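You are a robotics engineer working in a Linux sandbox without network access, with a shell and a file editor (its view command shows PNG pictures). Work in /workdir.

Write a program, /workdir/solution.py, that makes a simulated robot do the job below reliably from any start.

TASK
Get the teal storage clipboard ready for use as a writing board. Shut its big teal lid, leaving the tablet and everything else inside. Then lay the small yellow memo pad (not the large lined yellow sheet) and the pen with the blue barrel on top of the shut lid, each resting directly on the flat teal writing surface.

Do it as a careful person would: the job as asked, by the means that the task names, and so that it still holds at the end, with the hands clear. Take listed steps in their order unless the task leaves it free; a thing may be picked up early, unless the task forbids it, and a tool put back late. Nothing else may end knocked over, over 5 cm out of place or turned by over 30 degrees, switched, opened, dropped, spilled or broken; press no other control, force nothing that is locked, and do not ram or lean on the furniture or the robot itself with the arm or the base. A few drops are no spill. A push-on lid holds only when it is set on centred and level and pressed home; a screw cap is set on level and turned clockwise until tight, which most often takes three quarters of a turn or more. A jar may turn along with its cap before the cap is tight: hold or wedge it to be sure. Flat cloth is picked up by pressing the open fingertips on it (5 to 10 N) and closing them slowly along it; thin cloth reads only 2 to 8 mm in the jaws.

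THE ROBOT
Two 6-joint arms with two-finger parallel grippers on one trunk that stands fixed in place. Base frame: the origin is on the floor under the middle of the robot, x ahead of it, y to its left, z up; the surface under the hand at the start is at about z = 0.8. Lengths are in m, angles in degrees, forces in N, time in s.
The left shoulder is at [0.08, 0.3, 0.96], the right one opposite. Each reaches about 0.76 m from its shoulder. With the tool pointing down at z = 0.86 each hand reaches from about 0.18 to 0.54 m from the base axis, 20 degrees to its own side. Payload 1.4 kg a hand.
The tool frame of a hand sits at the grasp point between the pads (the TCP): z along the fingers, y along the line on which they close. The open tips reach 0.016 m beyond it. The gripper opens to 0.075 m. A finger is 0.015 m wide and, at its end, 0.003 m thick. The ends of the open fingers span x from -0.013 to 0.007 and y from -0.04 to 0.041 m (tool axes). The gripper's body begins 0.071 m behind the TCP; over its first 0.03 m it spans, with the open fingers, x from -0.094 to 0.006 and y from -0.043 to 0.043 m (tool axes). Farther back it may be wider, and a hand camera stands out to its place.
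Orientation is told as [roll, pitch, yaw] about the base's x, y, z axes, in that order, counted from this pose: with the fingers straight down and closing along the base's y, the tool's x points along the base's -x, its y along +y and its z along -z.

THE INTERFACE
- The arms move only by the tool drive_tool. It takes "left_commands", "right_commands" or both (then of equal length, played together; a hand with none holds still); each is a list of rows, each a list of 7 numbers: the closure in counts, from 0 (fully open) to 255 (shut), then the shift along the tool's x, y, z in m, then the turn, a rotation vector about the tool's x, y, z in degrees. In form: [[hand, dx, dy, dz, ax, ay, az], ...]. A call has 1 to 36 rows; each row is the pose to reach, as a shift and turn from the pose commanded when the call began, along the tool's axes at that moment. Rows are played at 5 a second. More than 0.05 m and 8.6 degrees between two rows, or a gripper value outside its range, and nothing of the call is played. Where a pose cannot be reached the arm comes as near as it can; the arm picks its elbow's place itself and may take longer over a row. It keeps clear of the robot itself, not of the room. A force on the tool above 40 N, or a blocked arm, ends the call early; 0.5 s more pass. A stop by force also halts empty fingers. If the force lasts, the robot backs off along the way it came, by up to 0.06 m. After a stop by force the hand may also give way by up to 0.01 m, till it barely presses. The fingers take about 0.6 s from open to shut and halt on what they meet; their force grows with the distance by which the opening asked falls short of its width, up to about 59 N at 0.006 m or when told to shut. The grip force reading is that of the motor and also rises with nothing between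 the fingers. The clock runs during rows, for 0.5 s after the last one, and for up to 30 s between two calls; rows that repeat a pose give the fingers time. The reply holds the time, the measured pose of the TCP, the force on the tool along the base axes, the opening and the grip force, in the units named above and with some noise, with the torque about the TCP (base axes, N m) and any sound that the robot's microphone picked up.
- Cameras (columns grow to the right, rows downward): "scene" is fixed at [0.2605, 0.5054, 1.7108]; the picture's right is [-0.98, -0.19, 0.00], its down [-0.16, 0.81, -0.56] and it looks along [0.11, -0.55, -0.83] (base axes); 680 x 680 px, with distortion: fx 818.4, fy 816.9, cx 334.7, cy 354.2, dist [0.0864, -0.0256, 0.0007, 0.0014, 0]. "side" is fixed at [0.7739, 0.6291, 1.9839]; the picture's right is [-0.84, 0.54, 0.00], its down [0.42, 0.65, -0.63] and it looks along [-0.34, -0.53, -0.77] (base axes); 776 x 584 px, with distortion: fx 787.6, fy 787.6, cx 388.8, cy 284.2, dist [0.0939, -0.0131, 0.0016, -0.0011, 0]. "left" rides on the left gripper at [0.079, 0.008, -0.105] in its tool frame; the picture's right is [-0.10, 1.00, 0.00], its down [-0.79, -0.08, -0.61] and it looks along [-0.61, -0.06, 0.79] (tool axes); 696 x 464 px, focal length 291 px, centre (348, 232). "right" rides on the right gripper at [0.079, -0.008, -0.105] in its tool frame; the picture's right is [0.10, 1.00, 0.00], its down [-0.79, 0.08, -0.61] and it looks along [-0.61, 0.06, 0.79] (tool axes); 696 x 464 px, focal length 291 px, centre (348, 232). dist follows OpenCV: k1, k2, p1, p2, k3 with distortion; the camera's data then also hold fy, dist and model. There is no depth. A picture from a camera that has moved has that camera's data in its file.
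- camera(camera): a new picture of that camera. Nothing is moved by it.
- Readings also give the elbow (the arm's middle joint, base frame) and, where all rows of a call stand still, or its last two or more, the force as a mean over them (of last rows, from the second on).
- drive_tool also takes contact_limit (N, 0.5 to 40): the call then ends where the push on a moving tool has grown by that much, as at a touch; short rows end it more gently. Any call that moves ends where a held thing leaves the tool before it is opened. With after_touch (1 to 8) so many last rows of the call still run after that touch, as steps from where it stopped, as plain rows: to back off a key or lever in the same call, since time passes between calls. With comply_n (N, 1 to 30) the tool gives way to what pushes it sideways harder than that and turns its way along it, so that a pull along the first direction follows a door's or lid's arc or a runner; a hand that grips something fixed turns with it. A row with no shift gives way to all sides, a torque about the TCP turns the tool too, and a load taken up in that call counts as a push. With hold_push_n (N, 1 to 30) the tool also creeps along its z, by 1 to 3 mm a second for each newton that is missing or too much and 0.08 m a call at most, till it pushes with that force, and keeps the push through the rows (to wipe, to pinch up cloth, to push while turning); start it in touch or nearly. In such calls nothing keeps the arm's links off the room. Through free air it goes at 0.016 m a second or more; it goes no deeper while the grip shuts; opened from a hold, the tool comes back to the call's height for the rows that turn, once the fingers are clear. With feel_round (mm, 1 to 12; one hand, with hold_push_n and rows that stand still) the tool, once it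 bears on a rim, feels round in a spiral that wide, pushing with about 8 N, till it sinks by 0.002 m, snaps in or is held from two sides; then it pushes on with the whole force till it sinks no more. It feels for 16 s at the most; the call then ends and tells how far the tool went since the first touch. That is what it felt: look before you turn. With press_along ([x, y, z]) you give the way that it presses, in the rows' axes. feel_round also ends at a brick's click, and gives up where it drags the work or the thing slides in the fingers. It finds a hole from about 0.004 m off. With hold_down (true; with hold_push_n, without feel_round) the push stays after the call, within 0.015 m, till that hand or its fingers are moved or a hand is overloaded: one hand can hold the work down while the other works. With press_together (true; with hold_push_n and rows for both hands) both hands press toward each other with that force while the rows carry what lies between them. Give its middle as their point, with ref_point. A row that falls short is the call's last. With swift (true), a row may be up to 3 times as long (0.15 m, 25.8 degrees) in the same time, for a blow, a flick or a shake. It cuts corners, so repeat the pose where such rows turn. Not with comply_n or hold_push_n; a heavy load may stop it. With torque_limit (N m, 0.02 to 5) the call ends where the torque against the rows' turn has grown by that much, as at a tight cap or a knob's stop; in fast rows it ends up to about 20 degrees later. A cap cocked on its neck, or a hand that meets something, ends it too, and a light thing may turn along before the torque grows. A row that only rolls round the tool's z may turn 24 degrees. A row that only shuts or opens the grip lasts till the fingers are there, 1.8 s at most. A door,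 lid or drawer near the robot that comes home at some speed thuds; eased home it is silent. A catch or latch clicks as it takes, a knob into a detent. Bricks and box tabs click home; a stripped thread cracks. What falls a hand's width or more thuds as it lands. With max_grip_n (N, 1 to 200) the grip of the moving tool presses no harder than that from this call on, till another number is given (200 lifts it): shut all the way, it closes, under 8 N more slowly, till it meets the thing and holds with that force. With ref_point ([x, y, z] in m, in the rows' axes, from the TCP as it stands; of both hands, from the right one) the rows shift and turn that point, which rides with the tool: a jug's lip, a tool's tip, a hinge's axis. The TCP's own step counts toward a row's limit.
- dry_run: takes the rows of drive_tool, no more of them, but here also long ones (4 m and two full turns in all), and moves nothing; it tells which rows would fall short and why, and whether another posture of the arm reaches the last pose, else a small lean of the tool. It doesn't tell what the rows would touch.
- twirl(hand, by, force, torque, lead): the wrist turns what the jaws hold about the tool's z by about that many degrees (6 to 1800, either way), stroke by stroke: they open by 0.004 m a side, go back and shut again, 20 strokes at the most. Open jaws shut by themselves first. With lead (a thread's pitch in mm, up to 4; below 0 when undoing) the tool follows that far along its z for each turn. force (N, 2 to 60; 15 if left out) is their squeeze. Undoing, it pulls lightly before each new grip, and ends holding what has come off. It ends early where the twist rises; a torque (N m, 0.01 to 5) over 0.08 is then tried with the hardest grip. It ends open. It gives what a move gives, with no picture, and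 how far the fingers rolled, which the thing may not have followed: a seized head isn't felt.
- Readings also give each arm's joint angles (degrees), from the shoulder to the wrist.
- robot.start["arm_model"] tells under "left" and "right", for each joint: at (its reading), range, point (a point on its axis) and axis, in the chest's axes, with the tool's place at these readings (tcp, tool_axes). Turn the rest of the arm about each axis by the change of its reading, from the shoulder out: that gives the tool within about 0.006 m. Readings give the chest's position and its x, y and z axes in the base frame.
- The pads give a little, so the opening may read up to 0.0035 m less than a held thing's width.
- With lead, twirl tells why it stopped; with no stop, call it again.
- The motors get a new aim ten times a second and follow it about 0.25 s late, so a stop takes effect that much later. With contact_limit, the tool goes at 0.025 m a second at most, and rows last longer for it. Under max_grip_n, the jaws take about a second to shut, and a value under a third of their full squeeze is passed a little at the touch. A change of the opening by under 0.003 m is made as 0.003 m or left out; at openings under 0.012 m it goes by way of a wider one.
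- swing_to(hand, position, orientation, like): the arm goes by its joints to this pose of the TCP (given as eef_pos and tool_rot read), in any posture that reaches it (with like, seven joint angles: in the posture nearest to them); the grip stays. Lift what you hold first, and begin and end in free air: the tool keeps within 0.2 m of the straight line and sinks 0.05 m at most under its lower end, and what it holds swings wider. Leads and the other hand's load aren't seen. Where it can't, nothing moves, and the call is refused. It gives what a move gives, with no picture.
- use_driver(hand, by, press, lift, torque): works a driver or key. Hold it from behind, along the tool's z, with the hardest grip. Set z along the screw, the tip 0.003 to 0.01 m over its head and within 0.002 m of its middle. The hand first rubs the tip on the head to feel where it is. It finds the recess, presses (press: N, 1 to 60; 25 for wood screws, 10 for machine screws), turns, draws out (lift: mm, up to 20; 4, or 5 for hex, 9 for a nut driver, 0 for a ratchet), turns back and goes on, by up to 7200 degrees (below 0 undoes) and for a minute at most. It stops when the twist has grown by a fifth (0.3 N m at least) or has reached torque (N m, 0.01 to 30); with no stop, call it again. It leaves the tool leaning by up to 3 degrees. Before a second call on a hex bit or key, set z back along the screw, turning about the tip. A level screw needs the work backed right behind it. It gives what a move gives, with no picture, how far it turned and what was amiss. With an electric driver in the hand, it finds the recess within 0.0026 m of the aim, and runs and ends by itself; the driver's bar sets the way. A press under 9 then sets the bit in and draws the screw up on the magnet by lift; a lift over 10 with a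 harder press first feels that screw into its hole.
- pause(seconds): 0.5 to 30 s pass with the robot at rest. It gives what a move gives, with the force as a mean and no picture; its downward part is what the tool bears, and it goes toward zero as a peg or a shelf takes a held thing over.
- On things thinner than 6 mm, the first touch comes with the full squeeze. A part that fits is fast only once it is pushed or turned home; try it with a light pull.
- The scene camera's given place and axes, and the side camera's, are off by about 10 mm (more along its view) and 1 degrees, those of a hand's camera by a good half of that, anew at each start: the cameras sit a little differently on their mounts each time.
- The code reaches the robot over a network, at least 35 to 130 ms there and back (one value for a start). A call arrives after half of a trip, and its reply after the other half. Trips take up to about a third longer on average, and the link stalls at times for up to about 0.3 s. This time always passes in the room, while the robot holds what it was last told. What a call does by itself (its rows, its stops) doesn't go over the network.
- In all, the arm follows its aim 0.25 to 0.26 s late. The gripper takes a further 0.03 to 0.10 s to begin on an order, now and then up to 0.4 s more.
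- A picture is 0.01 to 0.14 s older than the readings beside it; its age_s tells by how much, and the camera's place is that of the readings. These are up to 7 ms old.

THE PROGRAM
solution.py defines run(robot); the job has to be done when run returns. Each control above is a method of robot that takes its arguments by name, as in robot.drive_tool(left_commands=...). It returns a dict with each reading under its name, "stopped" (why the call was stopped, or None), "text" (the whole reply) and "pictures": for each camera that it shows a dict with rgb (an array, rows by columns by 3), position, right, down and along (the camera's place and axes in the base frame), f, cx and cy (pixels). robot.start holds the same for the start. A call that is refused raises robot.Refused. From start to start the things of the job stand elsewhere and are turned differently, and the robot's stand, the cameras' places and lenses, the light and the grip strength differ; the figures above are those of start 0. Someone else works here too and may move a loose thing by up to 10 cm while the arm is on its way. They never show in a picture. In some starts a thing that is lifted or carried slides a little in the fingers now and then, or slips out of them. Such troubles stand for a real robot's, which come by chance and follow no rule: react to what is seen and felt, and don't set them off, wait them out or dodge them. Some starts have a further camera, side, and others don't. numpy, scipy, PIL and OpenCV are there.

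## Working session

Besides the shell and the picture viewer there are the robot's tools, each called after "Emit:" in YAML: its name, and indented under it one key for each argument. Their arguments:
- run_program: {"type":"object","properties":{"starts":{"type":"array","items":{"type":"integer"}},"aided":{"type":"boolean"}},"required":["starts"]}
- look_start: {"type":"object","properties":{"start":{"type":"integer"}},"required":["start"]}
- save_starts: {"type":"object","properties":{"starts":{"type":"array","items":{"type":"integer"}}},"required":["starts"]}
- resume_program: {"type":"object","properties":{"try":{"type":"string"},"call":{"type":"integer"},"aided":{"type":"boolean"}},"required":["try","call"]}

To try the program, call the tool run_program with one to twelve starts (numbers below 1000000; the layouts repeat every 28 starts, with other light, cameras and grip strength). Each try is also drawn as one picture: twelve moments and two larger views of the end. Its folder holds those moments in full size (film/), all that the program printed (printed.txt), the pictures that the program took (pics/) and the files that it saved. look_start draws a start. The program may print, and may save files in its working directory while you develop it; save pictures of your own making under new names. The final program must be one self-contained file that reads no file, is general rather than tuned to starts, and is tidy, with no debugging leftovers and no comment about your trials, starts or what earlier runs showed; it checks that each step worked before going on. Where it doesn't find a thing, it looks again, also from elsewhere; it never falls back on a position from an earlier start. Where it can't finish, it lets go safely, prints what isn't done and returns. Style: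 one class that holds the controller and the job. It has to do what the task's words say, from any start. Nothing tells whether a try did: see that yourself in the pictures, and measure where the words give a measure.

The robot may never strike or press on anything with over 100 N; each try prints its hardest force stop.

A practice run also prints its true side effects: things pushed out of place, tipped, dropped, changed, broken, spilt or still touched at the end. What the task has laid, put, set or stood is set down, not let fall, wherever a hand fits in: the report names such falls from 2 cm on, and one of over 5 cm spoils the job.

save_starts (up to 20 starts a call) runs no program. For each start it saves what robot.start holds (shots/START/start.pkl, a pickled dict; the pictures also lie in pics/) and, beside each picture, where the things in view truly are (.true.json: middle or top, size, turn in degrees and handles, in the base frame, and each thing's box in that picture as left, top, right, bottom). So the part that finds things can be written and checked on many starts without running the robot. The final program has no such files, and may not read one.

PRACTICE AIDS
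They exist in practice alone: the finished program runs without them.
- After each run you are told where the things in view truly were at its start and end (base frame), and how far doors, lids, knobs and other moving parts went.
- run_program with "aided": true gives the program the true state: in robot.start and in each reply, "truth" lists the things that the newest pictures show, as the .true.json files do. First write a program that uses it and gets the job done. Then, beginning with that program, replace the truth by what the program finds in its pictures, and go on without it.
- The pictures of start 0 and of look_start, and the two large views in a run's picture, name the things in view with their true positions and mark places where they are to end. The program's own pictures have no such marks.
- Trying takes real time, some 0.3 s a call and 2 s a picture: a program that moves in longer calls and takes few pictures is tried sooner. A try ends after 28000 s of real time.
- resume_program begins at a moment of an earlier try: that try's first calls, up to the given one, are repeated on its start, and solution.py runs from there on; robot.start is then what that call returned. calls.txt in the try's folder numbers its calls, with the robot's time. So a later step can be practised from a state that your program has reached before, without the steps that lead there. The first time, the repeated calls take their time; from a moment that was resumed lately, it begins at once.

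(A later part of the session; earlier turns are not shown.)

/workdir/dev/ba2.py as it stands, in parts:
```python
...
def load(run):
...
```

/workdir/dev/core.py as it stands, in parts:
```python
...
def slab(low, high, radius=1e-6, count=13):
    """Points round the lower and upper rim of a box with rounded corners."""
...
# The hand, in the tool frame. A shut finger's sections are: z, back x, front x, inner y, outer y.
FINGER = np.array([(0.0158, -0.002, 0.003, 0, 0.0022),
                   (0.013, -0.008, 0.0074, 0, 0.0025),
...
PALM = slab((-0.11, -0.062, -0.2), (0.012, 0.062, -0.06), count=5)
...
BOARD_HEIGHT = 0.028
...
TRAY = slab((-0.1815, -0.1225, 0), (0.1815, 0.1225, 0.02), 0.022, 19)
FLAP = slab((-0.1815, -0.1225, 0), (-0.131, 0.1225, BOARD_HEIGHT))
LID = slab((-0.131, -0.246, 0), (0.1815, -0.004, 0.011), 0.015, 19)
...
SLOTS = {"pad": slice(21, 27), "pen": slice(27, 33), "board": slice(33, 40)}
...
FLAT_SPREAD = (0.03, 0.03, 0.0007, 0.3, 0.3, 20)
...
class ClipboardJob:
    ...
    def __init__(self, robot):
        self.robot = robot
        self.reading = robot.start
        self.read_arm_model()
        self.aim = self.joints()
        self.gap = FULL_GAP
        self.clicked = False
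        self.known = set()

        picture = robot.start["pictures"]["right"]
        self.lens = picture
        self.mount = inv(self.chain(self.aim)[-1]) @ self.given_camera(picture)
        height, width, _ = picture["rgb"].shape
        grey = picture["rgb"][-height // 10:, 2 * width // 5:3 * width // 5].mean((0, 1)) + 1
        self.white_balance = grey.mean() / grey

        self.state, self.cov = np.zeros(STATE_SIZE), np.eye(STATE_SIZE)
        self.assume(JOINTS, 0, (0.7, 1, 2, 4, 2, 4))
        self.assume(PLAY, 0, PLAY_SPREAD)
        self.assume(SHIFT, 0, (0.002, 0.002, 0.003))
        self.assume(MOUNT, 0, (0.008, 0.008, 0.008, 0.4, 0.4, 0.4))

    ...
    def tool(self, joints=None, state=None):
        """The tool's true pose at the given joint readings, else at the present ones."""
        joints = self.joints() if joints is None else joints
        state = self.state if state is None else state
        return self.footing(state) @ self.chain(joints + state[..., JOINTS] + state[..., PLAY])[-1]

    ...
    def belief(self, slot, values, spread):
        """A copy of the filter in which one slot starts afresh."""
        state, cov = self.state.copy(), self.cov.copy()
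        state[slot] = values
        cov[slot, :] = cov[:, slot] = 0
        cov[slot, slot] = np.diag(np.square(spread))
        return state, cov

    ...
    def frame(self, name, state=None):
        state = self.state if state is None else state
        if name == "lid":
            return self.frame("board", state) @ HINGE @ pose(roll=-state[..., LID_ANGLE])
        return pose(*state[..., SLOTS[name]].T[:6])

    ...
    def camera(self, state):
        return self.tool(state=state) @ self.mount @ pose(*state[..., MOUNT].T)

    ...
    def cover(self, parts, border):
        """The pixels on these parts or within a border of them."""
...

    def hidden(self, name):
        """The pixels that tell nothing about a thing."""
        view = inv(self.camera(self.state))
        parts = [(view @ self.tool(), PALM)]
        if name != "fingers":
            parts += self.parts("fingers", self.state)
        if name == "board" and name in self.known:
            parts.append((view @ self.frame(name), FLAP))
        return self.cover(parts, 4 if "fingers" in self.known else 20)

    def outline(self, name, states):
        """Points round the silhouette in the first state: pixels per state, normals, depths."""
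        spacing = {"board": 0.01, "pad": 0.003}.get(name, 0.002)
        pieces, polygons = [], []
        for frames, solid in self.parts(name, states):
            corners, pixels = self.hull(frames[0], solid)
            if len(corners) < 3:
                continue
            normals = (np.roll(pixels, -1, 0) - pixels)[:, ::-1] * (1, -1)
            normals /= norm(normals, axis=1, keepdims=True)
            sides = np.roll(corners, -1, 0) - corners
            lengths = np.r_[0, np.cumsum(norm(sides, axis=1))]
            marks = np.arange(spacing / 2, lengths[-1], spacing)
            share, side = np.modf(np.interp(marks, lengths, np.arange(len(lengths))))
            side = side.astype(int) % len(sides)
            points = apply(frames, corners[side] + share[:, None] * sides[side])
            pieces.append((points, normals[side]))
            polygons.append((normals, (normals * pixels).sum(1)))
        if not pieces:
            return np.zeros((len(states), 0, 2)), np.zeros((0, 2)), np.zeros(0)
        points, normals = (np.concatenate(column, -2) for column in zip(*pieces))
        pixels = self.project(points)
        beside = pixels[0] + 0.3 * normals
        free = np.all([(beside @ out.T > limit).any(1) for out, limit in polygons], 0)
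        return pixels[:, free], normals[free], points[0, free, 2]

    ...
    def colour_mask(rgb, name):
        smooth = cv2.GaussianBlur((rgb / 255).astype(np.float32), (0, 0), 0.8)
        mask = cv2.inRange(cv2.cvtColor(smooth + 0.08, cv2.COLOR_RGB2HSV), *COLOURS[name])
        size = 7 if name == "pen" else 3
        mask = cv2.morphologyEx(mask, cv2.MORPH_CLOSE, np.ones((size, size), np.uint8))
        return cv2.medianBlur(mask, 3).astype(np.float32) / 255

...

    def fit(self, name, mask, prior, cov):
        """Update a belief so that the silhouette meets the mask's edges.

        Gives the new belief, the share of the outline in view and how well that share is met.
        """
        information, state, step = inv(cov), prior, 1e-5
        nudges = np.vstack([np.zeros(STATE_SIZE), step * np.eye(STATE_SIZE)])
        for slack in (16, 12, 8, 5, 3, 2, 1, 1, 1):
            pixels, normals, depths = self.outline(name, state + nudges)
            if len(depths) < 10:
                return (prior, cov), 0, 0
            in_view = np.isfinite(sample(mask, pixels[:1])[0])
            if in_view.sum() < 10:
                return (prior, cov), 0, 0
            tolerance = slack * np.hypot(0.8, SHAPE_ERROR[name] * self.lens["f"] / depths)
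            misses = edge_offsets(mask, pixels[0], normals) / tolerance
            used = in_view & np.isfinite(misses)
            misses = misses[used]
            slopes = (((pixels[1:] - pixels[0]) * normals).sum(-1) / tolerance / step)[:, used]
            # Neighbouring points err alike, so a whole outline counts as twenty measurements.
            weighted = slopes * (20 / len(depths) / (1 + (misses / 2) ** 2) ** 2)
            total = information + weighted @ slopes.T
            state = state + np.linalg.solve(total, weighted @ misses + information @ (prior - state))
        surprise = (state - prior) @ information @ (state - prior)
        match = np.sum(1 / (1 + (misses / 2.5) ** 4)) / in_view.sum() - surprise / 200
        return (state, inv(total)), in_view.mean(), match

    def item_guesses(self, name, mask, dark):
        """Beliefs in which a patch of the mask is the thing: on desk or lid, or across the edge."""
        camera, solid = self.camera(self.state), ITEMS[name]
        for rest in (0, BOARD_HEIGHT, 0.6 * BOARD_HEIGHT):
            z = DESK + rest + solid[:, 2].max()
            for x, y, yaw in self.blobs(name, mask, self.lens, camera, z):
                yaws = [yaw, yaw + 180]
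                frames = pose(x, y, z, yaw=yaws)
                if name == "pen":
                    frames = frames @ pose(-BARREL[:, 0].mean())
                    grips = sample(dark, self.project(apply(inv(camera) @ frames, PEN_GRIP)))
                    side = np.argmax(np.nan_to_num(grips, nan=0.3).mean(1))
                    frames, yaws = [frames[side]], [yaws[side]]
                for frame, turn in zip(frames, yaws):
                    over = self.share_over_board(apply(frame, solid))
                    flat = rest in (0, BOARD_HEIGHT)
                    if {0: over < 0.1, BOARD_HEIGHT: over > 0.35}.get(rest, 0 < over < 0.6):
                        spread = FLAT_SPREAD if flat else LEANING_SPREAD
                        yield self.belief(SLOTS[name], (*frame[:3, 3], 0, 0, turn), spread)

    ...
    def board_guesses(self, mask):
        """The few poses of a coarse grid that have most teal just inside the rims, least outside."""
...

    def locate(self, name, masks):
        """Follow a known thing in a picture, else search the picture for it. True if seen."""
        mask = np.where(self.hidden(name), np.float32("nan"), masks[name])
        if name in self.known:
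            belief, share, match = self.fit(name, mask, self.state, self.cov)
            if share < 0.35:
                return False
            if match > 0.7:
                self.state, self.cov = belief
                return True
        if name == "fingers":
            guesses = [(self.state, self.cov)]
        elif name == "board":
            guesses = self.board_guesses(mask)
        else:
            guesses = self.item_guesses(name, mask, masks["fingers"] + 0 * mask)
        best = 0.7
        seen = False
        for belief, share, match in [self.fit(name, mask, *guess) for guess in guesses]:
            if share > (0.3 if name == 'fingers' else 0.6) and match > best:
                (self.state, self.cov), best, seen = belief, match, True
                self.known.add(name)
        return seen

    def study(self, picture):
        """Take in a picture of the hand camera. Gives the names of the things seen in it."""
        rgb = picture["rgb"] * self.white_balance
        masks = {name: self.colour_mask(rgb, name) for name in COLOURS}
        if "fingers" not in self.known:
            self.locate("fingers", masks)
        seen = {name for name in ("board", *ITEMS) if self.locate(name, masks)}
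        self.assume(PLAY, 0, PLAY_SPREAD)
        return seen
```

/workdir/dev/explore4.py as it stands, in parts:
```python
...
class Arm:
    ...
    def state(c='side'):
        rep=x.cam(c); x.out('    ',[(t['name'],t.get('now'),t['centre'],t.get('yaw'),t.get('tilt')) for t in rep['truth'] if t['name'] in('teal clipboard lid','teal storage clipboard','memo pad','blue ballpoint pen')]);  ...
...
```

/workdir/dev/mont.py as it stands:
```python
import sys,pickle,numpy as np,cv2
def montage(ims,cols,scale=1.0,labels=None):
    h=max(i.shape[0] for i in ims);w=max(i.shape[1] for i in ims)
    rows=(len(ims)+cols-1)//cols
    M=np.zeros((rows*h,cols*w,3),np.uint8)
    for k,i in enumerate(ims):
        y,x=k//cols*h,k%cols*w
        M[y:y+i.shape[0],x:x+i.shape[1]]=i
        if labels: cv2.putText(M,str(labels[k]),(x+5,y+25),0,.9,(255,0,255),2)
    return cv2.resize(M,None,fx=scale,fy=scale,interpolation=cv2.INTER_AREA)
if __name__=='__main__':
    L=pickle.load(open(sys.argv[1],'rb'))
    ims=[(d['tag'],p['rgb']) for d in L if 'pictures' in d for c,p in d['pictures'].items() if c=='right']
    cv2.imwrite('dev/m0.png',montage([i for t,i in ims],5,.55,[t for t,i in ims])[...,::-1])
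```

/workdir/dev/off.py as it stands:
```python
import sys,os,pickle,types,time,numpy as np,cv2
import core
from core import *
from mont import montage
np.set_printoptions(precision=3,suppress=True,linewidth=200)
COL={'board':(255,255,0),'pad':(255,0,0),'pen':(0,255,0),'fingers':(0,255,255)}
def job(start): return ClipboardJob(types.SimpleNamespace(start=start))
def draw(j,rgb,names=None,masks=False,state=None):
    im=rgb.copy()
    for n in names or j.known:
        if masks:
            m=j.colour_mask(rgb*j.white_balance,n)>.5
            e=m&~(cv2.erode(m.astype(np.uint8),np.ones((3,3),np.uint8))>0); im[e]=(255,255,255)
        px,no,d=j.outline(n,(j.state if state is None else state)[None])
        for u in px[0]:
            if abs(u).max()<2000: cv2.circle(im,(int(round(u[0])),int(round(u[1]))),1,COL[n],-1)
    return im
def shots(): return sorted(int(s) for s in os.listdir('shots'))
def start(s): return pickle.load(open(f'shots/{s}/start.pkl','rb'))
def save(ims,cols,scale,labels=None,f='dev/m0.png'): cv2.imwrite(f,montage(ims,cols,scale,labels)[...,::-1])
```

```bash
cd /workdir && python3 - <<'E'
s=open('dev/core.py').read()
a=s.index('FINGER = ');b=s.index('TIP = ')
s=s[:a]+'''FINGER = np.array([(0.0158, -0.0007, 0.0042, 0, 0.0018),
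                   (0.013, -0.0067, 0.0086, 0, 0.0018),
                   (-0.0127, -0.0312, 0.008, 0.0013, 0.0065),
                   (-0.045, -0.0516, 0.0081, 0.0017, 0.0202),
                   (-0.065, -0.063, 0.012, 0.002, 0.022)])
'''+s[b:]
s=s.replace('(0.008, 0.008, 0.008, 0.4, 0.4, 0.4)','(0.006, 0.006, 0.006, 0.4, 0.4, 0.4)').replace('(0.7, 1, 2, 4, 2, 4)','(0.6, 0.6, 2, 4, 2, 4)')
a=s.index('    def hidden(');b=s.index('    def outline(')
s=s[:a]+'''    def hidden(self, name, state):
        """The pixels that tell nothing about a thing."""
        view = inv(self.camera(state))
        parts = [(view @ self.tool(state=state), PALM)]
        if name != "fingers":
            parts += self.parts("fingers", state)
        if name == "board":
            parts.append((view @ self.frame(name, state), FLAP))
        return self.cover(parts, 4 if "fingers" in self.known else 20)

'''+s[b:]
s=s.replace('''        information, state, step = inv(cov), prior, 1e-5
''','''        information, state, step = inv(cov), prior, 1e-5
''').replace('''def fit(self, name, mask, prior''','''def fit(self, name, colour, prior''').replace('''            in_view = np.isfinite''','''            mask = np.where(self.hidden(name, state), np.float32("nan"), colour)
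            in_view = np.isfinite''')
a=s.index('    def locate(');b=s.index('    def study(')
s=s[:a]+'''    def twins(self, name):
        """The present belief, and the one in which a nearly symmetric thing lies the other way."""
        twin = self.state.copy()
        if name == "pad":
            twin[SLOTS[name]] = twin[SLOTS[name]] * (1, 1, 1, -1, -1, 1) + (0, 0, 0, 0, 0, 180)
        elif name == "pen":
            twin[SLOTS[name]] += (0, 0, 0, 180, 0, 0)
        else:
            return [(self.state, self.cov)]
        return [(self.state, self.cov), (twin, self.cov)]

    def adopt(self, name, fits, least_share):
        """Keep the best of the fits, if one is good."""
        good = [fit for fit in fits if fit[1] > least_share and fit[2] > 0.7]
        if good:
            self.state, self.cov = max(good, key=lambda fit: fit[2])[0]
            self.known.add(name)
        return bool(good)

    def locate(self, name, masks):
        """Follow a known thing in a picture, else search the picture for it. True if seen."""
        mask = masks[name]
        if name in self.known or name == "fingers":
            fits = [self.fit(name, mask, *belief) for belief in self.twins(name)]
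            if self.adopt(name, fits, 0.3):
                return True
            if name == "fingers":
                return False
        guesses = self.board_guesses(mask) if name == "board" else self.item_guesses(name, masks)
        return self.adopt(name, [self.fit(name, mask, *guess) for guess in guesses], 0.55)

'''+s[b:]
s=s.replace('def item_guesses(self, name, mask, dark):','def item_guesses(self, name, masks):').replace('''ITEMS[name]
        for rest in''','''ITEMS[name]
        hidden = self.hidden(name, self.state)
        mask, dark = (np.where(hidden, np.float32("nan"), masks[key]) for key in (name, "fingers"))
        for rest in''')
s=s.replace('FLAP = slab((-0.1815, -0.1225, 0), (-0.131, 0.1225, BOARD_HEIGHT))','FLAP_ZONE = slab((-0.19, -0.13, 0), (-0.131, 0.13, BOARD_HEIGHT))').replace(', FLAP))',', FLAP_ZONE))')
open('dev/core.py','w').write(s)
E
cat > dev/t3.py <<'E'
from off import *
ims=[];lab=[]
for run in ['004_start0','004_start2','004_start11']:
    L=pickle.load(open(f'runs/{run}/log.pkl','rb'));j=job(L[0])
    T={}
    for d in L:
        if 'pictures' in d and 'right' in d['pictures']: T.setdefault(d['tag'],d)
    c=[t for t in L[0]['truth'] if t['name']=='teal storage clipboard'][0]['centre']
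    for k in['start','cam P1','cam P2','cam hover']: j.reading=T[k].get('readings',T[k]);j.study(T[k]['pictures']['right'])
    for k,lid in[('cam P1',91),('cam P3',91),('cam P4',91),('cam P5',1.4)]:
        j.reading=T[k]['readings'];rgb=T[k]['pictures']['right']['rgb'];m=j.colour_mask(rgb*j.white_balance,'board')
        b,sh,ma=j.fit('board',m,*j.belief(SLOTS['board'],(c[0],c[1],.8,0,0,-1,lid),FLAT_SPREAD+(10,)))
        print(run,k,'%.2f %.2f'%(sh,ma),b[0][SLOTS['board']]-[c[0],c[1],.8,0,0,-1,0]);j.known.discard('board')
        print('    ',[(g[0][[33,34,38]].round(2).tolist(),'%.2f/%.2f'%j.fit('board',m,*g)[1:]) for g in j.board_guesses(m)][:4])
        ims.append(draw(j,rgb,['board'],True,b[0]))
save(ims,3,.9)
E
python3 dev/t3.py
```

```text
004_start0 cam P1 0.37 0.59 [-0.001  0.004 -0.    -0.008  0.007 -0.776 90.149]
     [([0.42, 0.23, 165.0], '0.23/0.96'), ([0.39, 0.21, -180.0], '0.23/1.00'), ([0.49, 0.26, -135.0], '0.19/0.29'), ([0.44, 0.26, 135.0], '0.09/0.18')]
004_start0 cam P3 0.66 0.56 [ 0.001 -0.001  0.     0.06  -0.03   0.414 90.854]
     [([0.39, 0.23, -180.0], '0.76/0.76'), ([0.42, 0.25, -165.0], '0.76/0.76'), ([0.44, 0.25, 165.0], '0.74/0.66'), ([0.39, 0.23, -165.0], '0.76/0.77')]
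004_start0 cam P4 0.53 0.64 [-0.003 -0.017  0.     0.027  0.017 -0.255 97.967]
     [([0.41, 0.29, -75.0], '0.66/0.18'), ([0.49, 0.29, -75.0], '0.69/0.17'), ([0.49, 0.31, -90.0], '0.68/0.18'), ([0.44, 0.29, 120.0], '0.29/0.06')]
004_start0 cam P5 0.61 0.84 [ 0.002  0.006  0.     0.023  0.012 -0.299  1.144]
     [([0.41, -0.0, -180.0], '0.36/0.73'), ([0.38, -0.0, -180.0], '0.23/0.99'), ([0.36, -0.0, -180.0], '0.28/0.73'), ([0.43, -0.0, -180.0], '0.38/0.69')]
004_start2 cam P1 0.41 0.60 [-0.007  0.003 -0.    -0.043  0.029 -1.42  90.336]
     [([0.44, 0.11, 90.0], '0.25/0.34'), ([0.36, 0.04, -15.0], '0.43/0.27'), ([0.29, 0.11, -45.0], '0.40/0.22'), ([0.34, 0.04, -15.0], '0.46/0.30')]
004_start2 cam P3 0.68 0.65 [ 0.003  0.002  0.     0.036 -0.035  0.348 90.176]
     [([0.46, 0.28, -165.0], '0.76/0.84'), ([0.46, 0.28, -180.0], '0.76/0.84'), ([0.48, 0.31, -180.0], '0.76/0.85'), ([0.48, 0.33, -180.0], '0.76/0.84')]
004_start2 cam P4 0.50 0.56 [-0.001 -0.027  0.    -0.002 -0.03  -1.015 97.993]
     [([0.48, 0.31, 105.0], '0.21/0.07'), ([0.51, 0.31, 105.0], '0.28/0.12'), ([0.53, 0.31, 105.0], '0.33/0.05'), ([0.56, 0.31, 105.0], '0.44/0.05')]
004_start2 cam P5 0.62 0.84 [ 0.003  0.004 -0.    -0.064  0.001 -0.245  0.908]
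     [([0.48, 0.05, -180.0], '0.36/0.79'), ([0.46, 0.05, -180.0], '0.34/0.80'), ([0.43, 0.05, -180.0], '0.24/0.97'), ([0.46, 0.07, 165.0], '0.34/0.80')]
004_start11 cam P1 0.34 0.44 [ 0.006  0.007  0.    -0.003 -0.001  0.935 90.995]
     [([0.47, 0.24, 165.0], '0.27/0.89'), ([0.52, 0.27, 150.0], '0.21/0.47'), ([0.42, 0.22, -180.0], '0.27/0.90'), ([0.5, 0.27, 150.0], '0.23/0.55')]
004_start11 cam P3 0.63 0.49 [ 0.011 -0.017 -0.    -0.016 -0.005  4.972 94.811]
     [([0.45, 0.23, -180.0], '0.78/0.64'), ([0.45, 0.26, -165.0], '0.78/0.65'), ([0.47, 0.26, -180.0], '0.78/0.65'), ([0.5, 0.26, 150.0], '0.75/0.49')]
004_start11 cam P4 0.42 0.62 [ 0.    -0.02   0.     0.019 -0.011 -0.036 97.567]
     [([0.47, 0.28, 120.0], '0.22/0.19'), ([0.47, 0.25, 105.0], '0.18/0.13'), ([0.72, 0.08, 90.0], '0.57/0.25'), ([0.49, 0.25, 105.0], '0.18/0.06')]
004_start11 cam P5 0.59 0.79 [ 0.004  0.007  0.     0.101 -0.031  0.15   1.306]
     [([0.46, 0.0, -180.0], '0.28/0.82'), ([0.44, 0.03, 165.0], '0.22/0.94'), ([0.44, 0.0, -180.0], '0.22/0.95'), ([0.46, 0.03, 165.0], '0.29/0.82')]
```

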